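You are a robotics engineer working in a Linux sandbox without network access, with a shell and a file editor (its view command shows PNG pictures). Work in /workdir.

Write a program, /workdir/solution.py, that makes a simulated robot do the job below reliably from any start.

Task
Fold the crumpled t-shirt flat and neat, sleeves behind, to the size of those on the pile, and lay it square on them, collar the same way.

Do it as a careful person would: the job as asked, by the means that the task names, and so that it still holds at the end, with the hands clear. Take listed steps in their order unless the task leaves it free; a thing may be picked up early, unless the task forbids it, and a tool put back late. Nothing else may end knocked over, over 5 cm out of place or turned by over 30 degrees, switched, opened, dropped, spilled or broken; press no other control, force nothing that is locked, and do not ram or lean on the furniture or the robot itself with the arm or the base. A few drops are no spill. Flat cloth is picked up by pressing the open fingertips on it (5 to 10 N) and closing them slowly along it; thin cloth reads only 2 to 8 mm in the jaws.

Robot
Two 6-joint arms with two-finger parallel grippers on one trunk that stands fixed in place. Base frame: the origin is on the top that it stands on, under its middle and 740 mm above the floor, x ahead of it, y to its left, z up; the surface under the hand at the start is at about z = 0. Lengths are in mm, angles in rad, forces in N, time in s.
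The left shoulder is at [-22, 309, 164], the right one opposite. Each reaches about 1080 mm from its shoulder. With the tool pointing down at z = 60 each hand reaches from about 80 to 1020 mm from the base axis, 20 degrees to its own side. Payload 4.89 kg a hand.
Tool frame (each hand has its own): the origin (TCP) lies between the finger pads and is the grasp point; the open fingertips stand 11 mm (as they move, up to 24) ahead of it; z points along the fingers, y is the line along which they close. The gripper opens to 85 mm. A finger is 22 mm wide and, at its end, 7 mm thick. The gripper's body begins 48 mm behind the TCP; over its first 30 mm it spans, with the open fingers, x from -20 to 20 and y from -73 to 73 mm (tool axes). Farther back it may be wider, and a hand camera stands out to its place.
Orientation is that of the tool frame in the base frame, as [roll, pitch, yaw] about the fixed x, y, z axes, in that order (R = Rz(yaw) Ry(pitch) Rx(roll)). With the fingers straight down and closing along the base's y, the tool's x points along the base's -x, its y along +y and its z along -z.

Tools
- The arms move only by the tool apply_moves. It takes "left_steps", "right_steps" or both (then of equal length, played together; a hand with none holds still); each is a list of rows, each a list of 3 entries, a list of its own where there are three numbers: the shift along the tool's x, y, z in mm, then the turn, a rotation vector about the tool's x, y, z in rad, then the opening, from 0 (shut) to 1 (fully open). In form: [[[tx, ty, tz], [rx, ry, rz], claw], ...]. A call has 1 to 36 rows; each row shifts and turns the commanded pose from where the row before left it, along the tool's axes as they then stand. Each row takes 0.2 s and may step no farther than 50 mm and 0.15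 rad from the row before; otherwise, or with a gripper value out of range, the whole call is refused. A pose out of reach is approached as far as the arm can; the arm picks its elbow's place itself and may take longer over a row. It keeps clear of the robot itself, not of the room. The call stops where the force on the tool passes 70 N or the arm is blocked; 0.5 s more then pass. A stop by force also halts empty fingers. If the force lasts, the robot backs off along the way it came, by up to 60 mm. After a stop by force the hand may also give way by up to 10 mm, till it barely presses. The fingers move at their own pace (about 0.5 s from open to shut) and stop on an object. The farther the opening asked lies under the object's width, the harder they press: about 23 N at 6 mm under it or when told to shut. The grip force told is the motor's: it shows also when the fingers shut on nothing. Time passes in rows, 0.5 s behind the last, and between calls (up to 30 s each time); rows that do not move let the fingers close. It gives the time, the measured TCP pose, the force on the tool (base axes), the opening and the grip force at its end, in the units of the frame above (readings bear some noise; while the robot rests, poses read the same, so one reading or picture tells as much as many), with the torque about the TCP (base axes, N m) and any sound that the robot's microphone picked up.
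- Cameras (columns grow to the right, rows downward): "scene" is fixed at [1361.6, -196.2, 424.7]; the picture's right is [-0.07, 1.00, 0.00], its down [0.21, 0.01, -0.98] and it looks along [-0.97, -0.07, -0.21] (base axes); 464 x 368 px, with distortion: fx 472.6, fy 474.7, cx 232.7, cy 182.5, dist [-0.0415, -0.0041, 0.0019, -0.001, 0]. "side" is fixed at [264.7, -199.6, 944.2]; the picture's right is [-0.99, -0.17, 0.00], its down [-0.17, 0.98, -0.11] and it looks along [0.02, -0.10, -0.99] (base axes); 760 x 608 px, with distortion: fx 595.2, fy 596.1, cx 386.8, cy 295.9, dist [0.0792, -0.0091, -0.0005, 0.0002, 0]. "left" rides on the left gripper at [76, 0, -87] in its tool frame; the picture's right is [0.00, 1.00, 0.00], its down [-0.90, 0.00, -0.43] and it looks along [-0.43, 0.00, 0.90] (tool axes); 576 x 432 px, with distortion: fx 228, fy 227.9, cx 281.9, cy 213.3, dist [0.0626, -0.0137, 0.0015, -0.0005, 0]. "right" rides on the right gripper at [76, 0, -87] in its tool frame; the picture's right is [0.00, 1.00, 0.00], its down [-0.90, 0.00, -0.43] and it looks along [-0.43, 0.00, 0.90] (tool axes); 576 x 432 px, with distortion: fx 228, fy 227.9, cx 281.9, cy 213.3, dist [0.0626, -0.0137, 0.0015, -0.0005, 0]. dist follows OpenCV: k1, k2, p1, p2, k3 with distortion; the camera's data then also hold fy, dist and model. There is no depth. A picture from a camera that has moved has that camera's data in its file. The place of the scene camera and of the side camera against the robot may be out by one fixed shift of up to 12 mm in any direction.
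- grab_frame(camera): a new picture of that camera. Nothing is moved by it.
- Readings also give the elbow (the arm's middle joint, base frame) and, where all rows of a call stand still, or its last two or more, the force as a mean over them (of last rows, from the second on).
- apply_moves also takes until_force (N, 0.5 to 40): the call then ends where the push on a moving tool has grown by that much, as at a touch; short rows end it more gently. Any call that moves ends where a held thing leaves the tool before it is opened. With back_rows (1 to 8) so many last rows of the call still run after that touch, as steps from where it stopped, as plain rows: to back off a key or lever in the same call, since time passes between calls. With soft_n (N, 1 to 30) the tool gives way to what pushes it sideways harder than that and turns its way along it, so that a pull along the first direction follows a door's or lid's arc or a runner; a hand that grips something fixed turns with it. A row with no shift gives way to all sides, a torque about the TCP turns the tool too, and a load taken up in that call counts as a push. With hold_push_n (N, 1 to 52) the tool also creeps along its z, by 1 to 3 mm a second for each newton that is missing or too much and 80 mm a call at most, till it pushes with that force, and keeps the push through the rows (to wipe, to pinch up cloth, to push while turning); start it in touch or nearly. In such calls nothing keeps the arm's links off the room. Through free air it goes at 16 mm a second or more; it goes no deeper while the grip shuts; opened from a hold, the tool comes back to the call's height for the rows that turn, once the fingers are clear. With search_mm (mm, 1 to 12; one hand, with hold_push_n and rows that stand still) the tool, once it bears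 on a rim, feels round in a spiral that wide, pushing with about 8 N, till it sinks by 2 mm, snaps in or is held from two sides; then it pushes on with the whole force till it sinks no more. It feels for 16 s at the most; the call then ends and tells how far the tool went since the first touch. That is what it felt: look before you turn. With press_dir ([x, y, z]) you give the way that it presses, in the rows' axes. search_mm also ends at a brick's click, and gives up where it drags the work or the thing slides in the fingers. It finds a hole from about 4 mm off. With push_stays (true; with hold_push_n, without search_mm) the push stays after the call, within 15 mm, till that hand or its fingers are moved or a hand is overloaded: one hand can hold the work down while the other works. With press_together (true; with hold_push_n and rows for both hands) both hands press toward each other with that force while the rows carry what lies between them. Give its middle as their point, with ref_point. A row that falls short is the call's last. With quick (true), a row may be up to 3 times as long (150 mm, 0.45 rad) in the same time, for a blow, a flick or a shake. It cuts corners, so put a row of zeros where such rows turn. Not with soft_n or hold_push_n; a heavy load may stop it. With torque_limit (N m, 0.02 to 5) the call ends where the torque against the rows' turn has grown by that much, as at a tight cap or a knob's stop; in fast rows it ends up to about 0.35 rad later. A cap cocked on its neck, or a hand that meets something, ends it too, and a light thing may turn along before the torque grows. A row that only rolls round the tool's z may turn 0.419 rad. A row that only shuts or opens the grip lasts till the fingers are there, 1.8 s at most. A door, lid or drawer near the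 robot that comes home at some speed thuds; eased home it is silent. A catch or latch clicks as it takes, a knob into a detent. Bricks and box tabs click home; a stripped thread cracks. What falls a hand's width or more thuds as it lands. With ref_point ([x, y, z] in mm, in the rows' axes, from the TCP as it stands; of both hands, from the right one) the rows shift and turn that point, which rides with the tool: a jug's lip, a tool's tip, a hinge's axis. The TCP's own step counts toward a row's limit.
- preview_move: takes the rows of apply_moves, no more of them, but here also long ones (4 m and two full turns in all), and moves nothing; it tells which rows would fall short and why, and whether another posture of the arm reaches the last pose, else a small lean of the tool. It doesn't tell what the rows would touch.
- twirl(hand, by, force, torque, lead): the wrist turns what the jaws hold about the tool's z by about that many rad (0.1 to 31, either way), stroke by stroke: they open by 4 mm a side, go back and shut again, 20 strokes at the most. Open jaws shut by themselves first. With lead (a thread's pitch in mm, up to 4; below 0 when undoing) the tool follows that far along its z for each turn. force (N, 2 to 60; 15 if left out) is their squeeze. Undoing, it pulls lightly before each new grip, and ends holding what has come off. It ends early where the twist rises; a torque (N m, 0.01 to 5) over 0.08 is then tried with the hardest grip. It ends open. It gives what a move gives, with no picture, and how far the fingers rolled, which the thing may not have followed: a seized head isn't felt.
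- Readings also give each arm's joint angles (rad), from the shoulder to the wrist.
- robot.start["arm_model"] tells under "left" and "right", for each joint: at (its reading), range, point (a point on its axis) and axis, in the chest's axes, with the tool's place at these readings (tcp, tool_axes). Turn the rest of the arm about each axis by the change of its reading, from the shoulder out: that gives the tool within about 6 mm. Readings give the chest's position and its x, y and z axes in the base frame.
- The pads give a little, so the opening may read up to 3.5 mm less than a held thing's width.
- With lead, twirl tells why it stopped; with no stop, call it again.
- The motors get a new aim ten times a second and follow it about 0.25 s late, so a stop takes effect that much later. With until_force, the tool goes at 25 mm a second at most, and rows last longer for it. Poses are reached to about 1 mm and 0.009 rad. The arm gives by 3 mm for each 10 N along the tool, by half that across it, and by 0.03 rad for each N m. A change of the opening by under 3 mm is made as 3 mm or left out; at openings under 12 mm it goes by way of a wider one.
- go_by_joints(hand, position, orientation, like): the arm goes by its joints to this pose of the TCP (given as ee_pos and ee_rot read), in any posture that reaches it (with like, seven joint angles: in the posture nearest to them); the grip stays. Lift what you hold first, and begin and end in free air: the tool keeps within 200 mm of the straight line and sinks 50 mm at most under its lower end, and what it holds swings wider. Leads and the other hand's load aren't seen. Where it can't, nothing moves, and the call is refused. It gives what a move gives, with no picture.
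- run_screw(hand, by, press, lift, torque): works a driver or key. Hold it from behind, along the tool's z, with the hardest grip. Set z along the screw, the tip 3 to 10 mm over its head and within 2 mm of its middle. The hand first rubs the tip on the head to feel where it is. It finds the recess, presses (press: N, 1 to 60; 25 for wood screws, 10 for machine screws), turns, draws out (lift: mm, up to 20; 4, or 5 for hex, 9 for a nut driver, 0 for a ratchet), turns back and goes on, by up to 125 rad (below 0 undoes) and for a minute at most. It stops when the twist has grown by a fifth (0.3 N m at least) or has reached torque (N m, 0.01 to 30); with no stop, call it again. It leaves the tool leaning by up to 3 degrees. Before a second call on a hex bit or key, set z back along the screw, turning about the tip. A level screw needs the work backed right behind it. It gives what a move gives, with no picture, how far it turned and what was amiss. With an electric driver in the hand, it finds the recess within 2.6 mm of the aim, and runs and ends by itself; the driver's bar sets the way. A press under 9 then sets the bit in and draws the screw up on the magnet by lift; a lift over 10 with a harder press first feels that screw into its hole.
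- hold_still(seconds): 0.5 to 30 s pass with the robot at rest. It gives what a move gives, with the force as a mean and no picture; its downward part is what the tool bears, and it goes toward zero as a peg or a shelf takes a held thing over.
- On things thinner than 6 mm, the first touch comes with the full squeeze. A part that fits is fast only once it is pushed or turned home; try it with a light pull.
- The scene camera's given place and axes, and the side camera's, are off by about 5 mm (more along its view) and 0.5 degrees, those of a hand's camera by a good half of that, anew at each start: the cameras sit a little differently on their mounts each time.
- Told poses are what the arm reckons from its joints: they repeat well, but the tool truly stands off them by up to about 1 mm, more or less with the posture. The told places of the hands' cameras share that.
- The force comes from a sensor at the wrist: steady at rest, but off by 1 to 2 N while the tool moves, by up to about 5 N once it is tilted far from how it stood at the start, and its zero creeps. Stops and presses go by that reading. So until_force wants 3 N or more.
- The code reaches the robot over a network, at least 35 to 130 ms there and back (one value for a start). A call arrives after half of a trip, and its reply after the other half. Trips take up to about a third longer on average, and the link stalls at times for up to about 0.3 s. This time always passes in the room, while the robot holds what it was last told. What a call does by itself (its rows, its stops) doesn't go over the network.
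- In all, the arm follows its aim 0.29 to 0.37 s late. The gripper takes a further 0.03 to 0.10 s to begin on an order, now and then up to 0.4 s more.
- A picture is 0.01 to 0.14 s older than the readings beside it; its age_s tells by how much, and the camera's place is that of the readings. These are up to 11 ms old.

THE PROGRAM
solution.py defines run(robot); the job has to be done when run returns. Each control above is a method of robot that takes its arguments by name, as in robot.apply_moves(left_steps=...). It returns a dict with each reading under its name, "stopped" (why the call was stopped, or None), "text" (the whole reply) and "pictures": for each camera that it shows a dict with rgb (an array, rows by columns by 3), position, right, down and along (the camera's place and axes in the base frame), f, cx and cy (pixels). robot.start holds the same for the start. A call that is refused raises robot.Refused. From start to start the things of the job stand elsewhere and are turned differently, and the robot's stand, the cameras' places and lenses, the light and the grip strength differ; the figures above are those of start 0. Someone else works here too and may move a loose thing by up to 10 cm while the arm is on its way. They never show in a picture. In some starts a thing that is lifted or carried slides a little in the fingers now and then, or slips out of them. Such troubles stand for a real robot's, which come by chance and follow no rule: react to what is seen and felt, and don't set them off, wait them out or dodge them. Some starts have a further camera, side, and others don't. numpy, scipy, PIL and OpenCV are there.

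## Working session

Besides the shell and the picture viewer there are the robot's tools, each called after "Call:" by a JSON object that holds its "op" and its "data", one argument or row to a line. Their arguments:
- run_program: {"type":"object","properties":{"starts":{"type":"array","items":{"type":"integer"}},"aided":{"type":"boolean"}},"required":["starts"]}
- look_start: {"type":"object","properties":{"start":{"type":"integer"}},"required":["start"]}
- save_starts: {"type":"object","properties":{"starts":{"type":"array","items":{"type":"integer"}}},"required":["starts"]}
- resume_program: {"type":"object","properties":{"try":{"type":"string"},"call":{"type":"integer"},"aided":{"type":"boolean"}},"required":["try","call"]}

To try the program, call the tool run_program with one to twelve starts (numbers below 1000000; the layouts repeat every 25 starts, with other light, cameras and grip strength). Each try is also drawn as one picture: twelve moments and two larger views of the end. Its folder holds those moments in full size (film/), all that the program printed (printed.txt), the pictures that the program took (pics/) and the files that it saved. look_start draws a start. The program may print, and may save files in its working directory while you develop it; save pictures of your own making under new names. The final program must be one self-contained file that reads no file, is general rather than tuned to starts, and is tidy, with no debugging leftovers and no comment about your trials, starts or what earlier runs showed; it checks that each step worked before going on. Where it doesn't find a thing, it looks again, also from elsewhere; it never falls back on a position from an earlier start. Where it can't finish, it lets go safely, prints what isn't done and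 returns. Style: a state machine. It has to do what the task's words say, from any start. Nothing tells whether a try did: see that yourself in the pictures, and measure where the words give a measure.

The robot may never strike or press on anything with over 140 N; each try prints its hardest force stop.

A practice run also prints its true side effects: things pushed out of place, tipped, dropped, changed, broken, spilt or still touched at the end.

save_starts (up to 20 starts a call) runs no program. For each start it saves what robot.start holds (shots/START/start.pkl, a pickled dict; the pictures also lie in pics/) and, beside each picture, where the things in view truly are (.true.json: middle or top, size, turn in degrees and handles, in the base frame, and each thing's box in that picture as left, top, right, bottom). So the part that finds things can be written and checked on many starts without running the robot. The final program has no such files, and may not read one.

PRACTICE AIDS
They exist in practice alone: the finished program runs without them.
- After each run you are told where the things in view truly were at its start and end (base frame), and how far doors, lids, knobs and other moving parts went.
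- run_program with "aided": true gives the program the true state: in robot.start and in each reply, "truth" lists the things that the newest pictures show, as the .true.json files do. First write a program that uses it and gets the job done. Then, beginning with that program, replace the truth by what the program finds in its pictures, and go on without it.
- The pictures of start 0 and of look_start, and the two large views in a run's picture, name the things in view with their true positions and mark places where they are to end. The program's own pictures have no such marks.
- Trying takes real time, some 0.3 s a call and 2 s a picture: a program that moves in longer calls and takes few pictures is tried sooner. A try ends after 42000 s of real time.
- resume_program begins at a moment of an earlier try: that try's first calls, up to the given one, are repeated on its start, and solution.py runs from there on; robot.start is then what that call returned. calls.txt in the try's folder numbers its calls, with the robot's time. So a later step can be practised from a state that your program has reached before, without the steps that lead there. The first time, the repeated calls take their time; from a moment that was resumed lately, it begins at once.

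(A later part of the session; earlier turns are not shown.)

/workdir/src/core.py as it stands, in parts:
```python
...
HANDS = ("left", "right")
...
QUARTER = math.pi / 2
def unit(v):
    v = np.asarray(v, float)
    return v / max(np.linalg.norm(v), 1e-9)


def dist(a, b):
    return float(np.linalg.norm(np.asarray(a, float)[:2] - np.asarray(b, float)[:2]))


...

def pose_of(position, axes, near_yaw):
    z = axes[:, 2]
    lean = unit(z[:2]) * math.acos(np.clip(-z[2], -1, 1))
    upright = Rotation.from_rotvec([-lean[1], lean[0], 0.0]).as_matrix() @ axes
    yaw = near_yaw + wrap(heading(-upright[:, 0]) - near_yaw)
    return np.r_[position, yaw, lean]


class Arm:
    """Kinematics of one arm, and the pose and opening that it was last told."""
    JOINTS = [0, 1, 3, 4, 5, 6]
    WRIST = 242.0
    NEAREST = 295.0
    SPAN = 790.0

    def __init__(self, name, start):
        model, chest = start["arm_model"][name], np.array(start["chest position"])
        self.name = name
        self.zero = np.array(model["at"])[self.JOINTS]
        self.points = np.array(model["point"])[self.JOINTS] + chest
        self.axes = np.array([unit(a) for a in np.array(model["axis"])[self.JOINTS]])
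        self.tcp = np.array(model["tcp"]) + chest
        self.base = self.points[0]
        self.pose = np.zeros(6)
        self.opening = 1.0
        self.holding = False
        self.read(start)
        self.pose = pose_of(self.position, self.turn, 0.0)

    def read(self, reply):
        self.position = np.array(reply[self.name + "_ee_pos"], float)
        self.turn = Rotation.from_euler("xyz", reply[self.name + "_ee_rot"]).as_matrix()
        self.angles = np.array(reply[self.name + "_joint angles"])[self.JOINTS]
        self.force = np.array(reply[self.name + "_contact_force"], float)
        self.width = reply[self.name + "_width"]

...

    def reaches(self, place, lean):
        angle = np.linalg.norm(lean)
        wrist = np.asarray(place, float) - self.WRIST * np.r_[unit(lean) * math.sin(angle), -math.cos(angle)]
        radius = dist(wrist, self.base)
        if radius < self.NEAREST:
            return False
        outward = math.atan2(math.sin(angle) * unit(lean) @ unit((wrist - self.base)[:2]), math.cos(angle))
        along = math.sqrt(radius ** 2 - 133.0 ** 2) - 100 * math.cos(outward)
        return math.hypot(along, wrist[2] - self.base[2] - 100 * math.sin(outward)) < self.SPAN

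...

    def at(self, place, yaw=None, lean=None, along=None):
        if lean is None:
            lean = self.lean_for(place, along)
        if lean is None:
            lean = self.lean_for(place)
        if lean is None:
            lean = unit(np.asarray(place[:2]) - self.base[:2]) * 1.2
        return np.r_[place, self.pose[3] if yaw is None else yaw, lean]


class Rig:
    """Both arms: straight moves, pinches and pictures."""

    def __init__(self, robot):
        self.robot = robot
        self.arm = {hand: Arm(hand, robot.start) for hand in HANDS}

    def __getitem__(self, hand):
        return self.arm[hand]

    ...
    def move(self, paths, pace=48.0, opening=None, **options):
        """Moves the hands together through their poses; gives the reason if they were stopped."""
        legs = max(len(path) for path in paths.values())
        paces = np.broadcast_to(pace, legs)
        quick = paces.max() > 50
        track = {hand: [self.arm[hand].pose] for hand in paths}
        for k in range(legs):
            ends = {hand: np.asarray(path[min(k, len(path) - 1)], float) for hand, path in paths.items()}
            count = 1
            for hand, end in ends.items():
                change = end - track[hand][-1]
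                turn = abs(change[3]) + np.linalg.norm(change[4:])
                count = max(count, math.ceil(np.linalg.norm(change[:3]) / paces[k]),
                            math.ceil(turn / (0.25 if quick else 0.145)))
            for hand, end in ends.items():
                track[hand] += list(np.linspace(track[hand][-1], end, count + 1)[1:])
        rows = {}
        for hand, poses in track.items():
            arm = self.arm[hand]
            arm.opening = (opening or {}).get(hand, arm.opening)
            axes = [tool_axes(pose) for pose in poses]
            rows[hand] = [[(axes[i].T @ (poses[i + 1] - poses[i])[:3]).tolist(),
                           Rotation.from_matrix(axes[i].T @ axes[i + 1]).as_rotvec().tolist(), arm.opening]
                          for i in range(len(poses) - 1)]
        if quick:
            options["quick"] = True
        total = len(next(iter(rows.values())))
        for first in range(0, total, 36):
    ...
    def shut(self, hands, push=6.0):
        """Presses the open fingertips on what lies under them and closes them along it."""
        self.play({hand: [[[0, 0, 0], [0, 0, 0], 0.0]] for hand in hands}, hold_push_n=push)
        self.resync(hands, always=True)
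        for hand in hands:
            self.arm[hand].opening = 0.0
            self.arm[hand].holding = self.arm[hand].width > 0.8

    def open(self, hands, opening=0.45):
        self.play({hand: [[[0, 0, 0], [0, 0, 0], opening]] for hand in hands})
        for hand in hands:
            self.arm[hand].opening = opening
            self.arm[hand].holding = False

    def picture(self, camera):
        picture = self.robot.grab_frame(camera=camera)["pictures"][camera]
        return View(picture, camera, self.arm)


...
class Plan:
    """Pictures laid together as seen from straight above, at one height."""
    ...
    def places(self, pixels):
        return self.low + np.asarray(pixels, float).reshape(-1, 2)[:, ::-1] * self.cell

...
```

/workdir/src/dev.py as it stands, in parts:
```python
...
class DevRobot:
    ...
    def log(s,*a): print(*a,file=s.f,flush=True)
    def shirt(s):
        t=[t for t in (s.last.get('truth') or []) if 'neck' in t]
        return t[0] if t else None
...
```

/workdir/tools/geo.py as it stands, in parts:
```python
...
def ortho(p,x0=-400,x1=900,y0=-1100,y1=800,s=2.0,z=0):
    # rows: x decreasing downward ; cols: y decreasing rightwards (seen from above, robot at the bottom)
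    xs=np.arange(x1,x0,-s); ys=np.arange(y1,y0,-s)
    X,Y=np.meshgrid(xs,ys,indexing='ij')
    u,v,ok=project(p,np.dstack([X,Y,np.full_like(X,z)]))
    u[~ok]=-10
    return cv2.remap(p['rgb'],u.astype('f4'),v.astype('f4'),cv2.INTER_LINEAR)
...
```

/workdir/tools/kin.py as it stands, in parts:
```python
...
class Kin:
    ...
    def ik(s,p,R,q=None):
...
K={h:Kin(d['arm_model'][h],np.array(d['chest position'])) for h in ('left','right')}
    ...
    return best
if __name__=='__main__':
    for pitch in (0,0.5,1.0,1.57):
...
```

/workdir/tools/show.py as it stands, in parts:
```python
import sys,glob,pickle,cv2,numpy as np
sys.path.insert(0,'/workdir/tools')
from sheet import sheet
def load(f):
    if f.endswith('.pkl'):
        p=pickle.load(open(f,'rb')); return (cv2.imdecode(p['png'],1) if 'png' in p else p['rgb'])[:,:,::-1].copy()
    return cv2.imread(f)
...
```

View /workdir/view/a.png

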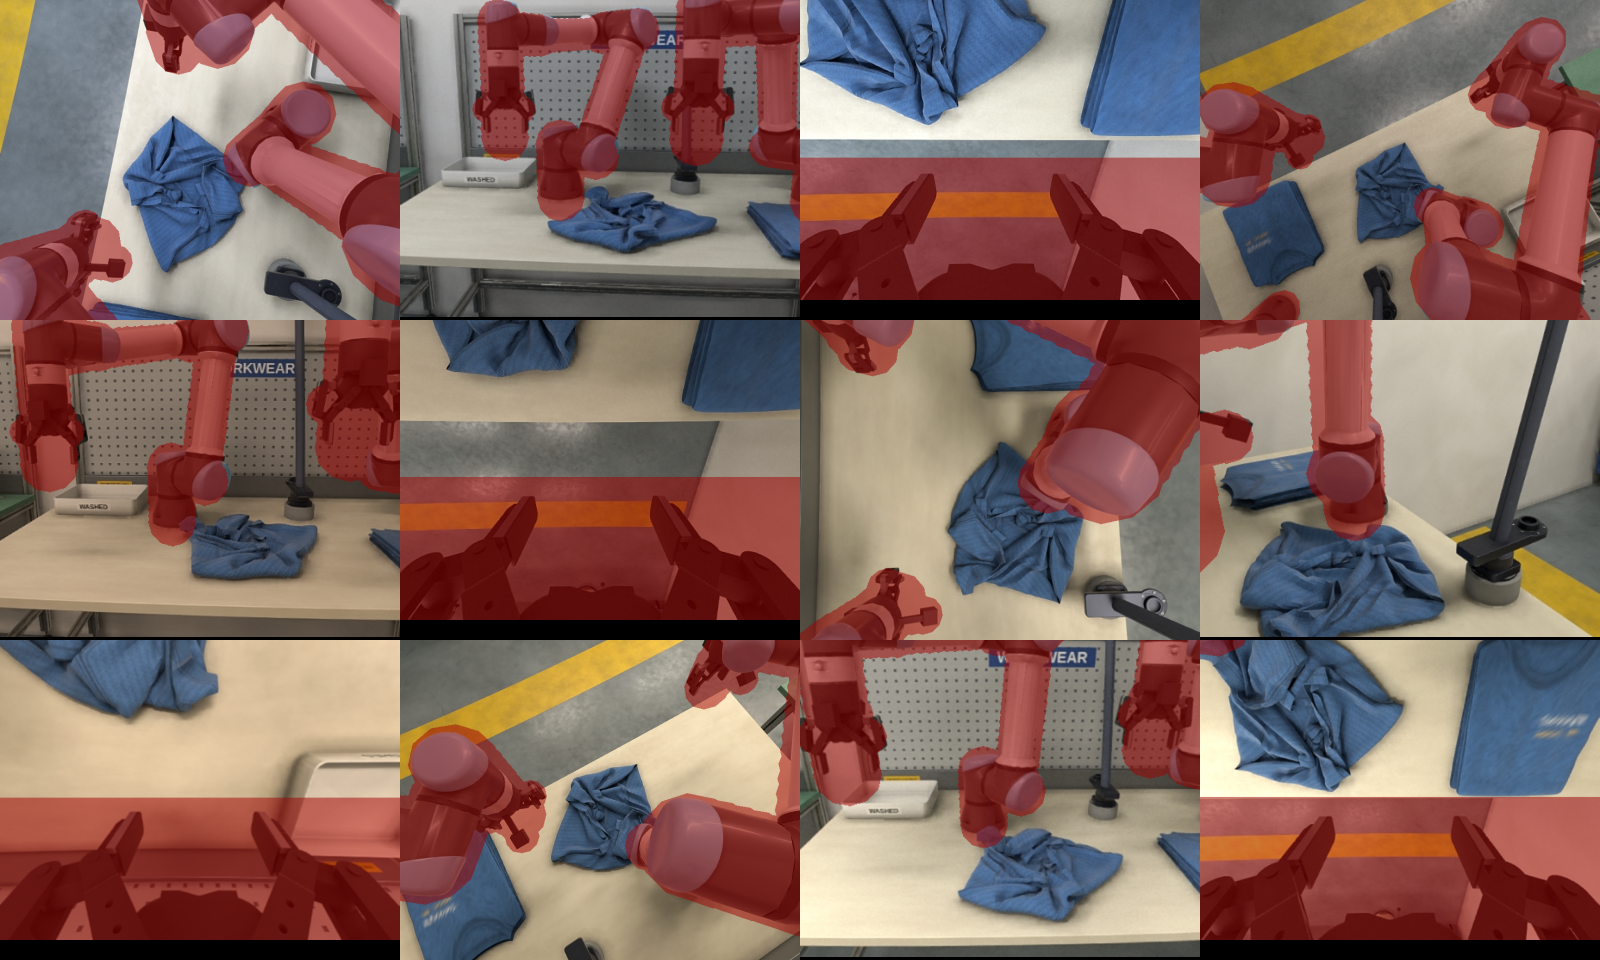

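```bash
cd /workdir; cat > src/e4.py <<'E'

LAY={(309,-197):0,(304,-154):1,(289,-202):2,(281,-151):3,(270,-202):4,(284,-181):5,(298,-200):6,(241,-172):7,(286,-156):8,(326,-277):9,(274,-186):10,(296,-235):11,(338,-174):12,(284,-185):13,(244,-181):14,(261,-191):15,(275,-183):16,(286,-202):17,(322,-139):18,(305,-229):19,(340,-270):20,(293,-207):21,(346,-225):22,(314,-205):23,(260,-186):24}
def layout(r):
    c=r.shirt()['centre']; return LAY[min(LAY,key=lambda k:dist(k,c))]
def pinch(g,pts,yaws,op=0.5,zs=32,over=90):
    g.move({h:[g[h].at([*p[:2],over],yaws[h]),g[h].at([*p[:2],55],yaws[h]),g[h].at([*p[:2],zs],yaws[h])] for h,p in pts.items()},pace=[70,40,12],opening={h:op for h in pts})
    g.shut(list(pts))
def look(g,r,tag,hands=HANDS,yl=-80,yr=-580):
    r.tag=tag
    T={'left':[330,yl,480],'right':[340,yr,480]}
    g.move({h:[g[h].at(g[h].pose[:3]+[0,0,80]),g[h].at(T[h],0.0)] for h in hands},pace=80)
    vs=[g.picture(h) for h in hands]
    g.picture('side')
    return Plan(vs)
def clothmask(pl):
    t=np.median(pl.tint[pl.seen&(pl.xy[...,0]<540)&(pl.xy[...,0]>150)&(pl.xy[...,1]<-850)]) if False else np.percentile(pl.tint[pl.seen&(pl.xy[...,0]<540)&(pl.xy[...,0]>150)],20)
    m=((pl.tint>t+0.5)&pl.seen&(pl.xy[...,0]<640)).astype('u1')
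    return cv2.morphologyEx(m,cv2.MORPH_OPEN,np.ones((3,3),'u1'))
def blob(pl,m,pile=None):
    if pile is not None: m=m*(pile==0)
    n,lab,st,cen=cv2.connectedComponentsWithStats(m)
    k=[i for i in range(1,n) if st[i,4]>2000]
    i=min(k,key=lambda i:dist(pl.places(cen[i])[0],(330,-300)))
    return (lab==i).astype('u1')
def stretch(g,r,target=7,most=4):
    for i in range(most):
        u=unit(np.r_[(g['left'].pose-g['right'].pose)[:2],0])
        T=(g['right'].force-g['left'].force)@u/2
        r.log('span',round(dist(g['left'].position,g['right'].position)),'tension',round(T,1))
        if T>target-3: break
        d=20 if T<1.5 else 10
        g.move({'left':[g['left'].at(g['left'].pose[:3]+u*d,along=[1,0])],'right':[g['right'].at(g['right'].pose[:3]-u*d,along=[1,0])]})
def two(g,pl,pr,**kw):
    return g.move({'left':[g['left'].at(p,**kw) for p in pl],'right':[g['right'].at(p,**kw) for p in pr]},pace=kw.get('pace',60))
def sidetest(g,r,var):
    t=r.shirt(); C=t['own_corners']
    iR,iL={0:(1,2),1:(1,2),2:(0,1),3:(3,2)}[var]
    g.move({'left':[g['left'].at([400,120,300],0.0)],'right':[g['right'].at([*C[iR][:2],150],0.0)]},pace=90)
    r.tag='a'; pinch(g,{'right':C[iR]},{'right':0.0},0.4)
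    p=np.array(C[iR],float)
    g.move({'right':[g['right'].at([p[0]+20,p[1]-20,170]),g['right'].at([480,p[1]-260 if var>1 else -330,170])]},pace=60)
    g.picture('side'); C=r.shirt()['own_corners']
    pinch(g,{'left':C[iL]},{'left':0.0},0.4)
    span={0:480,1:480,2:410,3:640}[var]; yc={0:-330,1:-330,2:-130,3:-260}[var]
    yl=max(yc+span/2,-20); yr=yl-span
    r.tag='hang'
    g.move({'left':[g['left'].at([400,yl-60,300]),g['left'].at([520,yl,760],along=[1,0])],'right':[g['right'].at([450,yr+60,300]),g['right'].at([520,yr,760],along=[1,0])]},pace=70)
    stretch(g,r); g.picture('scene')
    span=dist(g['left'].pose,g['right'].pose); yl,yr=yc+span/2,yc-span/2
    if var==0: yl-=40; yr-=40
    X=[1,0]
    r.tag='drag'
    g.move({'left':[g['left'].at([640,yl+40,520],along=X),g['left'].at([610,yl,70],along=X)],'right':[g['right'].at([640,yr+40,520],along=X),g['right'].at([610,yr,70],along=X)]},pace=70)
    if var in(0,1):
        dx=110; dy=span-math.sqrt(span**2-dx**2)
        g.move({'left':[g['left'].at([170-dx+30,yl-dy,45])],'right':[g['right'].at([200,yr,45])]},pace=48)
    elif var==2:
        g.move({'left':[g['left'].at(p) for p in ([300,yl,120],[250,yl,400])],'right':[g['right'].at(p,along=X) for p in ([300,yr,120],[250,yr,400])]},pace=48)
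        g.picture('side'); g.picture('scene')
        g.move({'left':[g['left'].at(p) for p in ([260,yl,200],[410,yl,50])],'right':[g['right'].at(p,along=X) for p in ([260,yr,200],[410,yr,50])]},pace=48)
    else:
        g.move({'left':[g['left'].at([200,yl,45])],'right':[g['right'].at([200,yr,45])]},pace=48)
    g.open(HANDS)
    look(g,r,'laid'); g.picture('scene')
def ropetest(g,r,var):
    pl=look(g,r,'heap',yl=0); m=clothmask(pl); b=blob(pl,m)
    pile=cv2.dilate((m*(b==0)*(pl.xy[...,1]>60)).astype('u1'),np.ones((15,15),'u1'))
    P=pl.xy[b>0]; c=P.mean(0)
    d=[None,(1,0),(0,1),(0,-1)][var%4]
    p=c if d is None else P[np.argmax(P@np.array(d))]
    p=p+unit(c-p)*22 if d is not None else p
    yaw=0.0 if var<4 else QUARTER
    for k in range(2):
        r.tag=f'rope{k}'
        g.move({'left':[g['left'].at([380,200,400],0.0)],'right':[g['right'].at([*p,200],yaw)]},pace=90)
        pinch(g,{'right':p},{'right':yaw},0.5)
        R=g['right']
        y0=-330 if k==0 else -120
        g.move({'right':[R.at([p[0]+10,p[1],300]),R.at([470,y0,860],along=[1,0])]},pace=75)
        g.picture('scene')
        end=[380,y0-560,150] if k==0 else [380,y0-660,120]
        g.move({'right':[R.at([420,y0-60,740],along=[1,0]),R.at(end)]},pace=55)
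        if k==0:
            g.open(['right']); pl=look(g,r,'laid0',yl=-100,yr=-620)
        else: pl=look(g,r,'laid1',hands=['left'],yl=-100)
        b=blob(pl,clothmask(pl),pile); P=pl.xy[b>0]
        tip=P[np.argmax(np.linalg.norm(P-end[:2],axis=1))]
        near=P[np.linalg.norm(P-tip,axis=1)<60].mean(0)
        p=tip+unit(near-tip)*16
        r.log('tip',tip,p)
    r.tag='diag'
    g.move({'left':[g['left'].at([*p,170],-yaw)]},pace=90); g.picture('left')
    pinch(g,{'left':p},{'left':-yaw},0.5)
    X=[1,0]
    g.move({'left':[g['left'].at([400,-50,250]),g['left'].at([540,60,700],along=X)],'right':[g['right'].at([400,-660,250]),g['right'].at([540,-620,700],along=X)]},pace=70)
    stretch(g,r,most=5); g.picture('scene')
    yl,yr=g['left'].pose[1],g['right'].pose[1]; s=yl-40; yl-=s; yr-=s
    g.move({'left':[g['left'].at(p,along=X) for p in ([650,yl,520],[610,yl,70],[170,yl,45])],'right':[g['right'].at(p,along=X) for p in ([650,yr,520],[610,yr,70],[170,yr,45])]},pace=[70,70,50])
    g.open(HANDS); look(g,r,'diaglaid'); g.picture('scene')
def run(robot):
    r=DevRobot(robot); g=Rig(r); L=layout(r); r.log('layout',L,time.ctime())
    if L<4: sidetest(g,r,L)
    else: ropetest(g,r,{4:0,5:1,6:2,8:3,9:4,10:5,11:6,12:7}[L])
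    r.log(time.ctime())
E
cat > tools/mock.py <<'E'
"""Kinematics-only stand-in for the robot: checks row limits and reach, without cloth."""
import sys,pickle,json,os,numpy as np,importlib.util
sys.path.insert(0,'/workdir/tools')
from kin import Kin
from scipy.spatial.transform import Rotation as Rot
class Mock:
    class Refused(Exception): pass
    def __init__(s,n):
        d=pickle.load(open(f'/workdir/shots/{n}/start.pkl','rb')); s.start=d
        d['truth']=json.load(open(f'/workdir/shots/{n}/pics/000_side.true.json'))['things']
        s.K={h:Kin(d['arm_model'][h],np.array(d['chest position'])) for h in('left','right')}
        s.q={h:s.K[h].at.copy() for h in s.K}; s.p={h:np.array(d[h+'_ee_pos']) for h in s.K}; s.R={h:Rot.from_euler('xyz',d[h+'_ee_rot']).as_matrix() for h in s.K}
        s.w={h:85. for h in s.K}; s.t=0
        from geo import ortho
        s.tex=ortho(d['pictures']['side']); s.tex[s.tex.sum(2)==0]=(200,195,175)
    def rep(s):
        r={'stopped':None,'text':'','time':round(s.t,1),'pictures':{}}
        for h in s.K:
            r[h+'_ee_pos']=s.p[h].round(1).tolist(); r[h+'_ee_rot']=Rot.from_matrix(s.R[h]).as_euler('xyz').tolist()
            q=s.q[h]; r[h+'_joint angles']=[q[0],q[1],0,*q[2:]]; r[h+'_contact_force']=[0,0,0]; r[h+'_width']=s.w[h]
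        return r
    def apply_moves(s,**kw):
        k=3 if kw.get('quick') else 1
        ns=[len(kw[h+'_steps']) for h in s.K if h+'_steps' in kw]; assert len(set(ns))==1 and 1<=ns[0]<=36
        s.t+=0.2*ns[0]+0.8+(1 if 'hold_push_n' in kw else 0)
        for h in s.K:
            bad=[]
            for d,rv,o in kw.get(h+'_steps',[]):
                assert np.linalg.norm(d)<=50*k+1e-6 and np.linalg.norm(rv)<=0.15*k and 0<=o<=1,(d,rv,o)
                s.p[h]=s.p[h]+s.R[h]@d; s.R[h]=s.R[h]@Rot.from_rotvec(rv).as_matrix(); s.w[h]=round(max(o*85,3),1)
                s.q[h],e=s.K[h].ik(s.p[h],s.R[h],s.q[h])
                W=s.p[h]-242*s.R[h][:,2]
                if e>2 or np.linalg.norm((W-s.K[h].pt[0])[:2])<255 or abs(np.sin(s.q[h][4]))<0.25: bad.append((s.p[h].round().tolist(),round(e),round(np.linalg.norm((W-s.K[h].pt[0])[:2])),s.q[h].round(2).tolist()))
            if bad: print('REACH',round(s.t),h,len(bad),bad[0],bad[-1])
        return s.rep()
    def grab_frame(s,camera):
        import cv2
        p=dict(s.start['pictures'][camera])
        if camera in s.K:
            R=s.R[camera]; p['position']=s.p[camera]+R@[76,0,-87]; p['right']=R@[0,1,0]; p['down']=R@[-.903,0,-.43]; p['along']=R@[-.43,0,.903]; p['dist']=np.zeros(5)
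            v,u=np.mgrid[:432,:576]; ray=((u-p['cx'])/p['f'])[...,None]*p['right']+((v-p['cy'])/p['f'])[...,None]*p['down']+p['along']
            P=p['position']-ray*(p['position'][2]/np.minimum(ray[...,2:],-1e-3))
            p['rgb']=cv2.remap(s.tex,((800-P[...,1])/2).astype('f4'),((900-P[...,0])/2).astype('f4'),1,borderValue=(200,195,175))
        r=s.rep(); r['pictures']={camera:p}; r['truth']=s.start['truth']; return r
    def preview_move(s,**kw): return {'text':'every row is in reach'}
    def hold_still(s,seconds): s.t+=seconds; return s.rep()
if __name__=='__main__':
    spec=importlib.util.spec_from_file_location('solution','/workdir/solution.py'); m=importlib.util.module_from_spec(spec); spec.loader.exec_module(m)
    os.makedirs('/tmp/mock',exist_ok=True); os.chdir('/tmp/mock')
    for n in sys.argv[1:]:
        r=Mock(int(n)); m.run(r); print('start',n,'sim time',round(r.t))
E
cat src/core.py src/dev.py src/e4.py > solution.py; python3 tools/mock.py 0 1 2 3 4 9 11 12
```

```text
start 0 sim time 29
start 1 sim time 29
start 2 sim time 32
start 3 sim time 29
REACH 4 right 1 ([309.0, -382.0, 340.0], 0, 252, [-0.41, -0.68, 2.03, 1.34, 1.57, -0.41]) ([309.0, -382.0, 340.0], 0, 252, [-0.41, -0.68, 2.03, 1.34, 1.57, -0.41])
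REACH 11 right 6 ([369.0, -249.0, 549.0], 0, 238, [0.06, -0.58, 1.65, 1.6, 1.49, 0.08]) ([470.0, -330.0, 860.0], 0, 194, [-0.55, -0.38, 1.08, 1.77, 0.87, -0.12])
REACH 15 right 8 ([453.0, -350.0, 820.0], 0, 174, [-0.69, -0.51, 1.26, 1.78, 0.78, -0.23]) ([407.0, -557.0, 543.0], 0, 230, [-1.34, -0.64, 1.7, 1.21, 0.78, -1.27])
REACH 21 right 3 ([298.0, -463.0, 410.0], 0, 242, [-0.76, -0.66, 1.83, 1.17, 1.57, -0.76]) ([256.0, -306.0, 340.0], 0, 227, [-0.1, -0.76, 2.05, 1.29, 1.57, -0.1])
start 4 sim time 56
REACH 11 right 6 ([377.0, -319.0, 510.0], 0, 239, [-0.24, -0.61, 1.69, 1.45, 1.4, -1.78]) ([470.0, -330.0, 860.0], 0, 194, [-0.55, -0.38, 1.08, 1.77, 0.87, -1.69])
REACH 15 right 8 ([453.0, -350.0, 820.0], 0, 174, [-0.7, -0.51, 1.26, 1.78, 0.78, -1.8]) ([407.0, -557.0, 543.0], 0, 230, [-1.34, -0.64, 1.7, 1.21, 0.78, -2.85])
REACH 53 right 2 ([219.0, -840.0, 48.0], 9, 449, [-1.51, 0.16, 2.25, 2.42, 1.57, -3.05]) ([170.0, -840.0, 45.0], 44, 434, [-1.63, 0.14, 2.3, 2.43, 1.57, -3.05])
REACH 54 right 1 ([170.0, -840.0, 45.0], 44, 434, [-1.63, 0.14, 2.3, 2.43, 1.57, -3.05]) ([170.0, -840.0, 45.0], 44, 434, [-1.63, 0.14, 2.3, 2.43, 1.57, -3.05])
REACH 56 right 1 ([170.0, -840.0, 125.0], 44, 434, [-1.63, -0.02, 2.2, 2.17, 1.57, -3.05]) ([170.0, -840.0, 125.0], 44, 434, [-1.63, -0.02, 2.2, 2.17, 1.57, -3.05])
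start 9 sim time 56
REACH 4 right 1 ([302.0, -370.0, 375.0], 0, 247, [-0.37, -0.67, 1.93, 1.26, 1.57, -0.96]) ([302.0, -370.0, 375.0], 0, 247, [-0.37, -0.67, 1.93, 1.26, 1.57, -0.96])
REACH 11 right 5 ([382.0, -206.0, 636.0], 0, 244, [0.24, -0.49, 1.49, 1.72, 1.59, -1.33]) ([470.0, -330.0, 860.0], 0, 194, [-0.55, -0.38, 1.08, 1.77, 0.87, -1.69])
REACH 16 right 8 ([453.0, -350.0, 820.0], 0, 174, [-0.7, -0.51, 1.26, 1.77, 0.78, -1.81]) ([407.0, -557.0, 543.0], 0, 230, [-1.34, -0.64, 1.7, 1.21, 0.78, -2.85])
REACH 21 right 2 ([302.0, -393.0, 375.0], 0, 244, [-0.47, -0.68, 1.93, 1.25, 1.57, -1.06]) ([290.0, -317.0, 340.0], 0, 252, [-0.14, -0.68, 2.03, 1.34, 1.57, -0.93])
REACH 54 right 2 ([219.0, -840.0, 48.0], 9, 449, [-1.51, 0.16, 2.25, 2.42, 1.57, -3.05]) ([170.0, -840.0, 45.0], 43, 434, [-1.63, 0.14, 2.3, 2.43, 1.57, -3.05])
REACH 55 right 1 ([170.0, -840.0, 45.0], 43, 434, [-1.63, 0.14, 2.3, 2.43, 1.57, -3.05]) ([170.0, -840.0, 45.0], 43, 434, [-1.63, 0.14, 2.3, 2.43, 1.57, -3.05])
REACH 57 right 1 ([170.0, -840.0, 125.0], 43, 434, [-1.63, -0.02, 2.2, 2.17, 1.57, -3.05]) ([170.0, -840.0, 125.0], 43, 434, [-1.63, -0.02, 2.2, 2.17, 1.57, -3.05])
start 11 sim time 57
REACH 11 right 4 ([457.0, -339.0, 650.0], 0, 240, [-0.4, -0.49, 1.44, 1.6, 1.17, -1.83]) ([470.0, -330.0, 860.0], 0, 194, [-0.55, -0.38, 1.08, 1.77, 0.87, -1.69])
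REACH 15 right 8 ([453.0, -350.0, 820.0], 0, 174, [-0.69, -0.51, 1.26, 1.78, 0.78, -1.8]) ([407.0, -557.0, 543.0], 0, 230, [-1.34, -0.64, 1.7, 1.21, 0.78, -2.84])
REACH 53 right 2 ([219.0, -840.0, 48.0], 9, 449, [-1.51, 0.16, 2.25, 2.42, 1.57, -3.05]) ([170.0, -840.0, 45.0], 43, 434, [-1.63, 0.14, 2.3, 2.43, 1.57, -3.05])
REACH 54 right 1 ([170.0, -840.0, 45.0], 43, 434, [-1.63, 0.14, 2.3, 2.43, 1.57, -3.05]) ([170.0, -840.0, 45.0], 43, 434, [-1.63, 0.14, 2.3, 2.43, 1.57, -3.05])
REACH 57 right 1 ([170.0, -840.0, 125.0], 43, 434, [-1.63, -0.02, 2.2, 2.17, 1.57, -3.05]) ([170.0, -840.0, 125.0], 43, 434, [-1.63, -0.02, 2.2, 2.17, 1.57, -3.05])
start 12 sim time 57
```

```bash
cd /workdir; python3 - <<'E'
import re
s=open('src/core.py').read()
a=s.index("    def reaches(self, place, lean):"); b=s.index("class Rig:")
s=s[:a]+'''    def reaches(self, place, leans, slack=0.0):
        """For each lean of the tool, whether the arm gets to the place clear of its own base."""
        angle = np.maximum(np.linalg.norm(leans, axis=-1), 1e-6)
        z = np.stack([leans[..., 0] * np.sin(angle) / angle, leans[..., 1] * np.sin(angle) / angle, -np.cos(angle)], -1)
        wrist = np.asarray(place, float) - self.base - self.WRIST * z
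        radius = np.maximum(np.hypot(wrist[..., 0], wrist[..., 1]), self.OFFSET + 1)
        plane = np.arctan2(wrist[..., 1], wrist[..., 0]) + np.sign(self.base[1]) * np.arcsin(self.OFFSET / radius)
        ahead = z[..., 0] * np.cos(plane) + z[..., 1] * np.sin(plane)
        outward = np.arctan2(ahead, -z[..., 2])
        span = np.hypot(np.sqrt(radius ** 2 - self.OFFSET ** 2) - 100 * np.cos(outward),
                        wrist[..., 2] - 100 * np.sin(outward))
        nearest = self.NEAREST - (60 * np.clip(outward, 0, 1) if place[2] > 600 else 0)
        return (radius > nearest - slack) & (span < self.SPAN + slack) & (np.hypot(ahead, z[..., 2]) > 0.45)

    def lean_for(self, place, along=None, prefer=(0.0, 0.0), slack=0.0):
        """The lean nearest to the preferred one, best along a given line, that reaches a place."""
        prefer = np.asarray(prefer, float)
        if self.reaches(place, prefer, slack):
            return prefer
        leans = self.LEANS[self.reaches(place, self.LEANS, slack)]
        if not len(leans):
            return unit(np.asarray(place[:2]) - self.base[:2]) * 1.2
        cost = np.linalg.norm(leans - prefer, axis=1)
        if along is not None:
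            cost += 2.5 * np.abs((leans - prefer) @ [-along[1], along[0]])
        return leans[np.argmin(cost)]

    def at(self, place, yaw=None, along=None, prefer=(0.0, 0.0)):
        return np.r_[place, self.pose[3] if yaw is None else yaw, self.lean_for(place, along, prefer)]


'''+s[b:]
s=s.replace("    NEAREST = 295.0\n    SPAN = 790.0\n","    OFFSET = 133.0\n    NEAREST = 290.0\n    SPAN = 790.0\n    LEANS = np.array([(x, y) for x in np.arange(-36, 37) for y in np.arange(-36, 37) if math.hypot(x, y) <= 36]) * 0.04\n")
a=s.index("        for k in range(legs):"); b=s.index("        rows = {}")
s=s[:a]+'''        for k in range(legs):
            ends = {hand: np.asarray(path[min(k, len(path) - 1)], float) for hand, path in paths.items()}
            count = max(math.ceil(np.linalg.norm((end - track[hand][-1])[:3]) / paces[k]) for hand, end in ends.items())
            while True:
                count = max(count, 1)
                legs_of = {hand: self.arm[hand].way(track[hand][-1], end, count) for hand, end in ends.items()}
                steps = np.concatenate([np.diff(leg, axis=0) for leg in legs_of.values()])
                turn = np.hypot(steps[:, 3], np.linalg.norm(steps[:, 4:], axis=1)).max()
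                if turn < (0.27 if quick else 0.12) or count > 60:
                    break
                count += 1
            for hand, leg in legs_of.items():
                track[hand] += list(leg[1:])
'''+s[b:]
s=s.replace('''    def at(self, place, yaw=None''','''    def way(self, begin, end, count):
        """Evenly spaced poses from one to another, leaning where the straight way is out of reach."""
        poses = np.linspace(begin, end, count + 1)
        knots = np.linspace(begin, end, 7)
        if not all(self.reaches(knot[:3], knot[4:], 15.0) for knot in knots[1:-1]):
            for knot in knots[1:-1]:
                knot[4:] = self.lean_for(knot[:3], prefer=knot[4:], slack=5.0)
            for axis in (4, 5):
                poses[:, axis] = np.interp(np.linspace(0, 6, count + 1), range(7), knots[:, axis])
        return poses

    def at(self, place, yaw=None''')
open('src/core.py','w').write(s)
s=open('src/e4.py').read()
s=s.replace("yaw=0.0 if var<4 else QUARTER","yaw=0.0 if var<4 else -QUARTER").replace("R.at([470,y0,860]","R.at([520,y0,860]").replace("R.at([420,y0-60,740]","R.at([480,y0-60,740]")
s=s.replace("stretch(g,r,most=5)","stretch(g,r,most=4)").replace("s=yl-40","s=yl-70")
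open('src/e4.py','w').write(s)
E
cat src/core.py src/dev.py src/e4.py > solution.py; time python3 tools/mock.py 0 1 2 3 4 9 11 12 | cut -c1-250
```

```text
start 0 sim time 29
start 1 sim time 29
start 2 sim time 32
start 3 sim time 29
start 4 sim time 55
start 9 sim time 55
start 11 sim time 56
start 12 sim time 55
real	0m9.881s
user	0m9.558s
sys	0m0.728s
```

Call:
{"op": "run_program", "data": {
  "starts": [0,1,2,3,4,5,6,8,9,10,11,12],
  "aided": true
}}

```text
start 0: the program ran to its end; ended at 30 s after 19 calls; force stops 0; side effects: work tee is still touched; picture: runs/007_start0/film.png
truly, at the start (base frame, mm): blue work t-shirt middle [309.0, -197.0, 16.0], its own corners (two of the hem, then the upper outer ends) [[358.0, -182.0, 36.0], [266.0, -102.0, 38.0], [250.0, -196.0, 35.0], [386.0, -224.0, 43.0]], the middle of its top edge [216.0, -293.0, 35.0], 30% lying open; folded blue t-shirt middle [347.0, 294.0, 29.0], turned 91.0 degrees
truly, at the end (base frame, mm): blue work t-shirt middle [308.0, -281.0, 7.0], its own corners (two of the hem, then the upper outer ends) [[600.0, -525.0, -63.0], [188.0, -662.0, 14.0], [113.0, -110.0, 39.0], [520.0, -60.0, 11.0]], the middle of its top edge [150.0, -125.0, 2.0], 67% lying open; white basket middle [-90.0, -710.0, 30.0], turned 90.0 degrees

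start 1: the program ran to its end; ended at 28 s after 17 calls; force stops 0; side effects: none; picture: runs/007_start1/film.png
truly, at the start (base frame, mm): blue work t-shirt middle [304.0, -154.0, 16.0], its own corners (two of the hem, then the upper outer ends) [[349.0, -131.0, 36.0], [245.0, -67.0, 38.0], [245.0, -162.0, 35.0], [384.0, -167.0, 43.0]], the middle of its top edge [228.0, -264.0, 35.0], 30% lying open
truly, at the end (base frame, mm): blue work t-shirt middle [338.0, -169.0, 9.0], its own corners (two of the hem, then the upper outer ends) [[434.0, -482.0, 7.0], [212.0, -270.0, 52.0], [293.0, -107.0, 13.0], [589.0, -114.0, -36.0]], the middle of its top edge [407.0, -73.0, 7.0], 52% lying open; white basket middle [-90.0, -710.0, 30.0], turned 90.0 degrees

start 2: the program ran to its end; ended at 36 s after 21 calls; force stops 0; side effects: none; picture: runs/007_start2/film.png
truly, at the start (base frame, mm): blue work t-shirt middle [289.0, -202.0, 16.0], its own corners (two of the hem, then the upper outer ends) [[324.0, -165.0, 36.0], [204.0, -140.0, 38.0], [236.0, -230.0, 35.0], [369.0, -187.0, 43.0]], the middle of its top edge [255.0, -331.0, 35.0], 29% lying open; folded blue t-shirt middle [347.0, 294.0, 29.0], turned 91.0 degrees; folded blue t-shirt middle [329.0, 289.0, 9.0], turned 89.0 degrees
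truly, at the end (base frame, mm): blue work t-shirt middle [452.0, -180.0, -10.0], its own corners (two of the hem, then the upper outer ends) [[366.0, -343.0, 42.0], [446.0, 18.0, 23.0], [576.0, 131.0, -39.0], [590.0, -382.0, -45.0]], the middle of its top edge [560.0, -184.0, -160.0], 44% lying open

start 3: the program ran to its end; ended at 35 s after 21 calls; force stops 0; side effects: work tee on the floor; picture: runs/007_start3/film.png
truly, at the start (base frame, mm): blue work t-shirt middle [281.0, -151.0, 16.0], its own corners (two of the hem, then the upper outer ends) [[324.0, -125.0, 36.0], [216.0, -68.0, 38.0], [223.0, -164.0, 35.0], [362.0, -158.0, 43.0]], the middle of its top edge [214.0, -266.0, 35.0], 29% lying open
truly, at the end (base frame, mm):

start 4: the program ran to its end; ended at 59 s after 41 calls; force stops 0; side effects: work tee on the floor; picture: runs/007_start4/film.png
truly, at the start (base frame, mm): blue work t-shirt middle [270.0, -202.0, 16.0], its own corners (two of the hem, then the upper outer ends) [[303.0, -164.0, 36.0], [183.0, -144.0, 38.0], [218.0, -232.0, 35.0], [349.0, -184.0, 43.0]], the middle of its top edge [242.0, -333.0, 35.0], 29% lying open
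truly, at the end (base frame, mm): blue work t-shirt middle [609.0, -707.0, -713.0], its own corners (two of the hem, then the upper outer ends) [[599.0, -592.0, -738.0], [646.0, -722.0, -739.0], [551.0, -699.0, -734.0], [814.0, -736.0, -729.0]], the middle of its top edge [590.0, -810.0, -688.0], 18% lying open

start 5: the program ran to its end; ended at 62 s after 41 calls; force stops 0; side effects: work tee is still touched; picture: runs/007_start5/film.png
truly, at the start (base frame, mm): blue work t-shirt middle [284.0, -181.0, 16.0], its own corners (two of the hem, then the upper outer ends) [[334.0, -175.0, 36.0], [259.0, -78.0, 38.0], [225.0, -168.0, 35.0], [354.0, -221.0, 43.0]], the middle of its top edge [174.0, -257.0, 35.0], 30% lying open
truly, at the end (base frame, mm): blue work t-shirt middle [279.0, -351.0, 8.0], its own corners (two of the hem, then the upper outer ends) [[212.0, 34.0, 2.0], [407.0, -209.0, 12.0], [243.0, -625.0, 22.0], [547.0, -268.0, 2.0]], the middle of its top edge [371.0, -563.0, 2.0], 55% lying open

start 6: the program ran to its end; ended at 62 s after 41 calls; force stops 0; side effects: work tee on the floor; picture: runs/007_start6/film.png
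truly, at the start (base frame, mm): blue work t-shirt middle [298.0, -200.0, 16.0], its own corners (two of the hem, then the upper outer ends) [[346.0, -185.0, 36.0], [253.0, -105.0, 38.0], [238.0, -199.0, 35.0], [374.0, -226.0, 43.0]], the middle of its top edge [205.0, -297.0, 35.0], 30% lying open; folded blue t-shirt middle [346.0, 294.0, 29.0], turned 91.0 degrees; folded blue t-shirt middle [329.0, 289.0, 9.0], turned 89.0 degrees
truly, at the end (base frame, mm):

start 8: the program ran to its end; ended at 57 s after 39 calls; force stops 0; side effects: work tee is still touched; picture: runs/007_start8/film.png
truly, at the start (base frame, mm): blue work t-shirt middle [286.0, -156.0, 16.0], its own corners (two of the hem, then the upper outer ends) [[332.0, -136.0, 36.0], [232.0, -66.0, 38.0], [226.0, -161.0, 35.0], [365.0, -174.0, 43.0]], the middle of its top edge [204.0, -262.0, 35.0], 30% lying open; folded blue t-shirt middle [347.0, 294.0, 29.0], turned 91.0 degrees; folded blue t-shirt middle [329.0, 289.0, 9.0], turned 89.0 degrees
truly, at the end (base frame, mm): blue work t-shirt middle [300.0, -280.0, 2.0], its own corners (two of the hem, then the upper outer ends) [[581.0, -50.0, -80.0], [581.0, -508.0, -74.0], [149.0, -619.0, 7.0], [200.0, 61.0, 30.0]], the middle of its top edge [189.0, -289.0, 2.0], 64% lying open

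start 9: the program ran to its end; ended at 60 s after 41 calls; force stops 0; side effects: none; picture: runs/007_start9/film.png
truly, at the start (base frame, mm): blue work t-shirt middle [326.0, -277.0, 16.0], its own corners (two of the hem, then the upper outer ends) [[370.0, -253.0, 36.0], [264.0, -192.0, 38.0], [267.0, -287.0, 35.0], [406.0, -288.0, 43.0]], the middle of its top edge [253.0, -389.0, 35.0], 30% lying open; folded blue t-shirt middle [346.0, 244.0, 29.0], turned 91.0 degrees
truly, at the end (base frame, mm): blue work t-shirt middle [281.0, -252.0, 6.0], its own corners (two of the hem, then the upper outer ends) [[497.0, -397.0, 4.0], [125.0, -640.0, 20.0], [530.0, -347.0, 7.0], [310.0, 90.0, 2.0]], the middle of its top edge [352.0, -11.0, 2.0], 54% lying open

start 10: the program ran to its end; ended at 58 s after 37 calls; force stops 0; side effects: work tee is still touched; picture: runs/007_start10/film.png
truly, at the start (base frame, mm): blue work t-shirt middle [274.0, -186.0, 16.0], its own corners (two of the hem, then the upper outer ends) [[323.0, -172.0, 36.0], [232.0, -90.0, 38.0], [214.0, -184.0, 35.0], [350.0, -213.0, 43.0]], the middle of its top edge [180.0, -281.0, 35.0], 30% lying open; folded blue t-shirt middle [347.0, 294.0, 29.0], turned 91.0 degrees; folded blue t-shirt middle [329.0, 289.0, 9.0], turned 89.0 degrees
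truly, at the end (base frame, mm): blue work t-shirt middle [262.0, -314.0, 8.0], its own corners (two of the hem, then the upper outer ends) [[277.0, 99.0, 4.0], [422.0, -146.0, 2.0], [250.0, -528.0, 17.0], [561.0, -312.0, 7.0]], the middle of its top edge [297.0, -585.0, 2.0], 56% lying open

start 11: the program ran to its end; ended at 58 s after 39 calls; force stops 0; side effects: work tee is still touched; picture: runs/007_start11/film.png
truly, at the start (base frame, mm): blue work t-shirt middle [296.0, -235.0, 16.0], its own corners (two of the hem, then the upper outer ends) [[335.0, -202.0, 36.0], [218.0, -163.0, 38.0], [240.0, -256.0, 35.0], [377.0, -229.0, 43.0]], the middle of its top edge [248.0, -359.0, 35.0], 29% lying open; folded blue t-shirt middle [347.0, 294.0, 29.0], turned 91.0 degrees
truly, at the end (base frame, mm): blue work t-shirt middle [231.0, -287.0, 8.0], its own corners (two of the hem, then the upper outer ends) [[551.0, -182.0, 2.0], [202.0, 118.0, 3.0], [133.0, -113.0, 28.0], [314.0, -648.0, 16.0]], the middle of its top edge [202.0, -470.0, 6.0], 57% lying open

start 12: the program ran to its end; ended at 63 s after 37 calls; force stops 0; side effects: work tee is still touched; picture: runs/007_start12/film.png
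truly, at the start (base frame, mm): blue work t-shirt middle [338.0, -174.0, 16.0], its own corners (two of the hem, then the upper outer ends) [[384.0, -154.0, 36.0], [284.0, -84.0, 38.0], [278.0, -179.0, 35.0], [417.0, -192.0, 43.0]], the middle of its top edge [256.0, -280.0, 35.0], 30% lying open
truly, at the end (base frame, mm): blue work t-shirt middle [234.0, -384.0, 11.0], its own corners (two of the hem, then the upper outer ends) [[572.0, -354.0, 13.0], [318.0, -613.0, 2.0], [376.0, -487.0, 2.0], [33.0, -197.0, 6.0]], the middle of its top edge [177.0, -222.0, 2.0], 49% lying open
```

```bash
cd /workdir; for d in runs/007*; do echo $d $(head -1 $d/log.txt) $(tail -1 $d/log.txt | cut -c1-60); done
```

```text
runs/007_start0 layout 0 Mon Dec 28 20:22:10 2026 Mon Dec 28 20:48:51 2026
runs/007_start1 layout 1 Mon Dec 28 20:22:37 2026 Mon Dec 28 20:46:33 2026
runs/007_start10 layout 10 Mon Dec 28 20:22:31 2026 Mon Dec 28 21:02:26 2026
runs/007_start11 layout 11 Mon Dec 28 20:22:37 2026 Mon Dec 28 21:02:38 2026
runs/007_start12 layout 12 Mon Dec 28 20:22:38 2026 Mon Dec 28 20:58:37 2026
runs/007_start2 layout 2 Mon Dec 28 20:22:10 2026 Mon Dec 28 20:51:30 2026
runs/007_start3 layout 3 Mon Dec 28 20:22:09 2026 Mon Dec 28 20:52:38 2026
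runs/007_start4 layout 4 Mon Dec 28 20:22:11 2026 Mon Dec 28 21:01:07 2026
runs/007_start5 layout 5 Mon Dec 28 20:22:10 2026 Mon Dec 28 21:02:24 2026
runs/007_start6 layout 6 Mon Dec 28 20:22:37 2026 Mon Dec 28 20:58:06 2026
runs/007_start8 layout 8 Mon Dec 28 20:22:37 2026 Mon Dec 28 20:59:50 2026
runs/007_start9 layout 9 Mon Dec 28 20:22:11 2026 Mon Dec 28 21:01:49 2026
```

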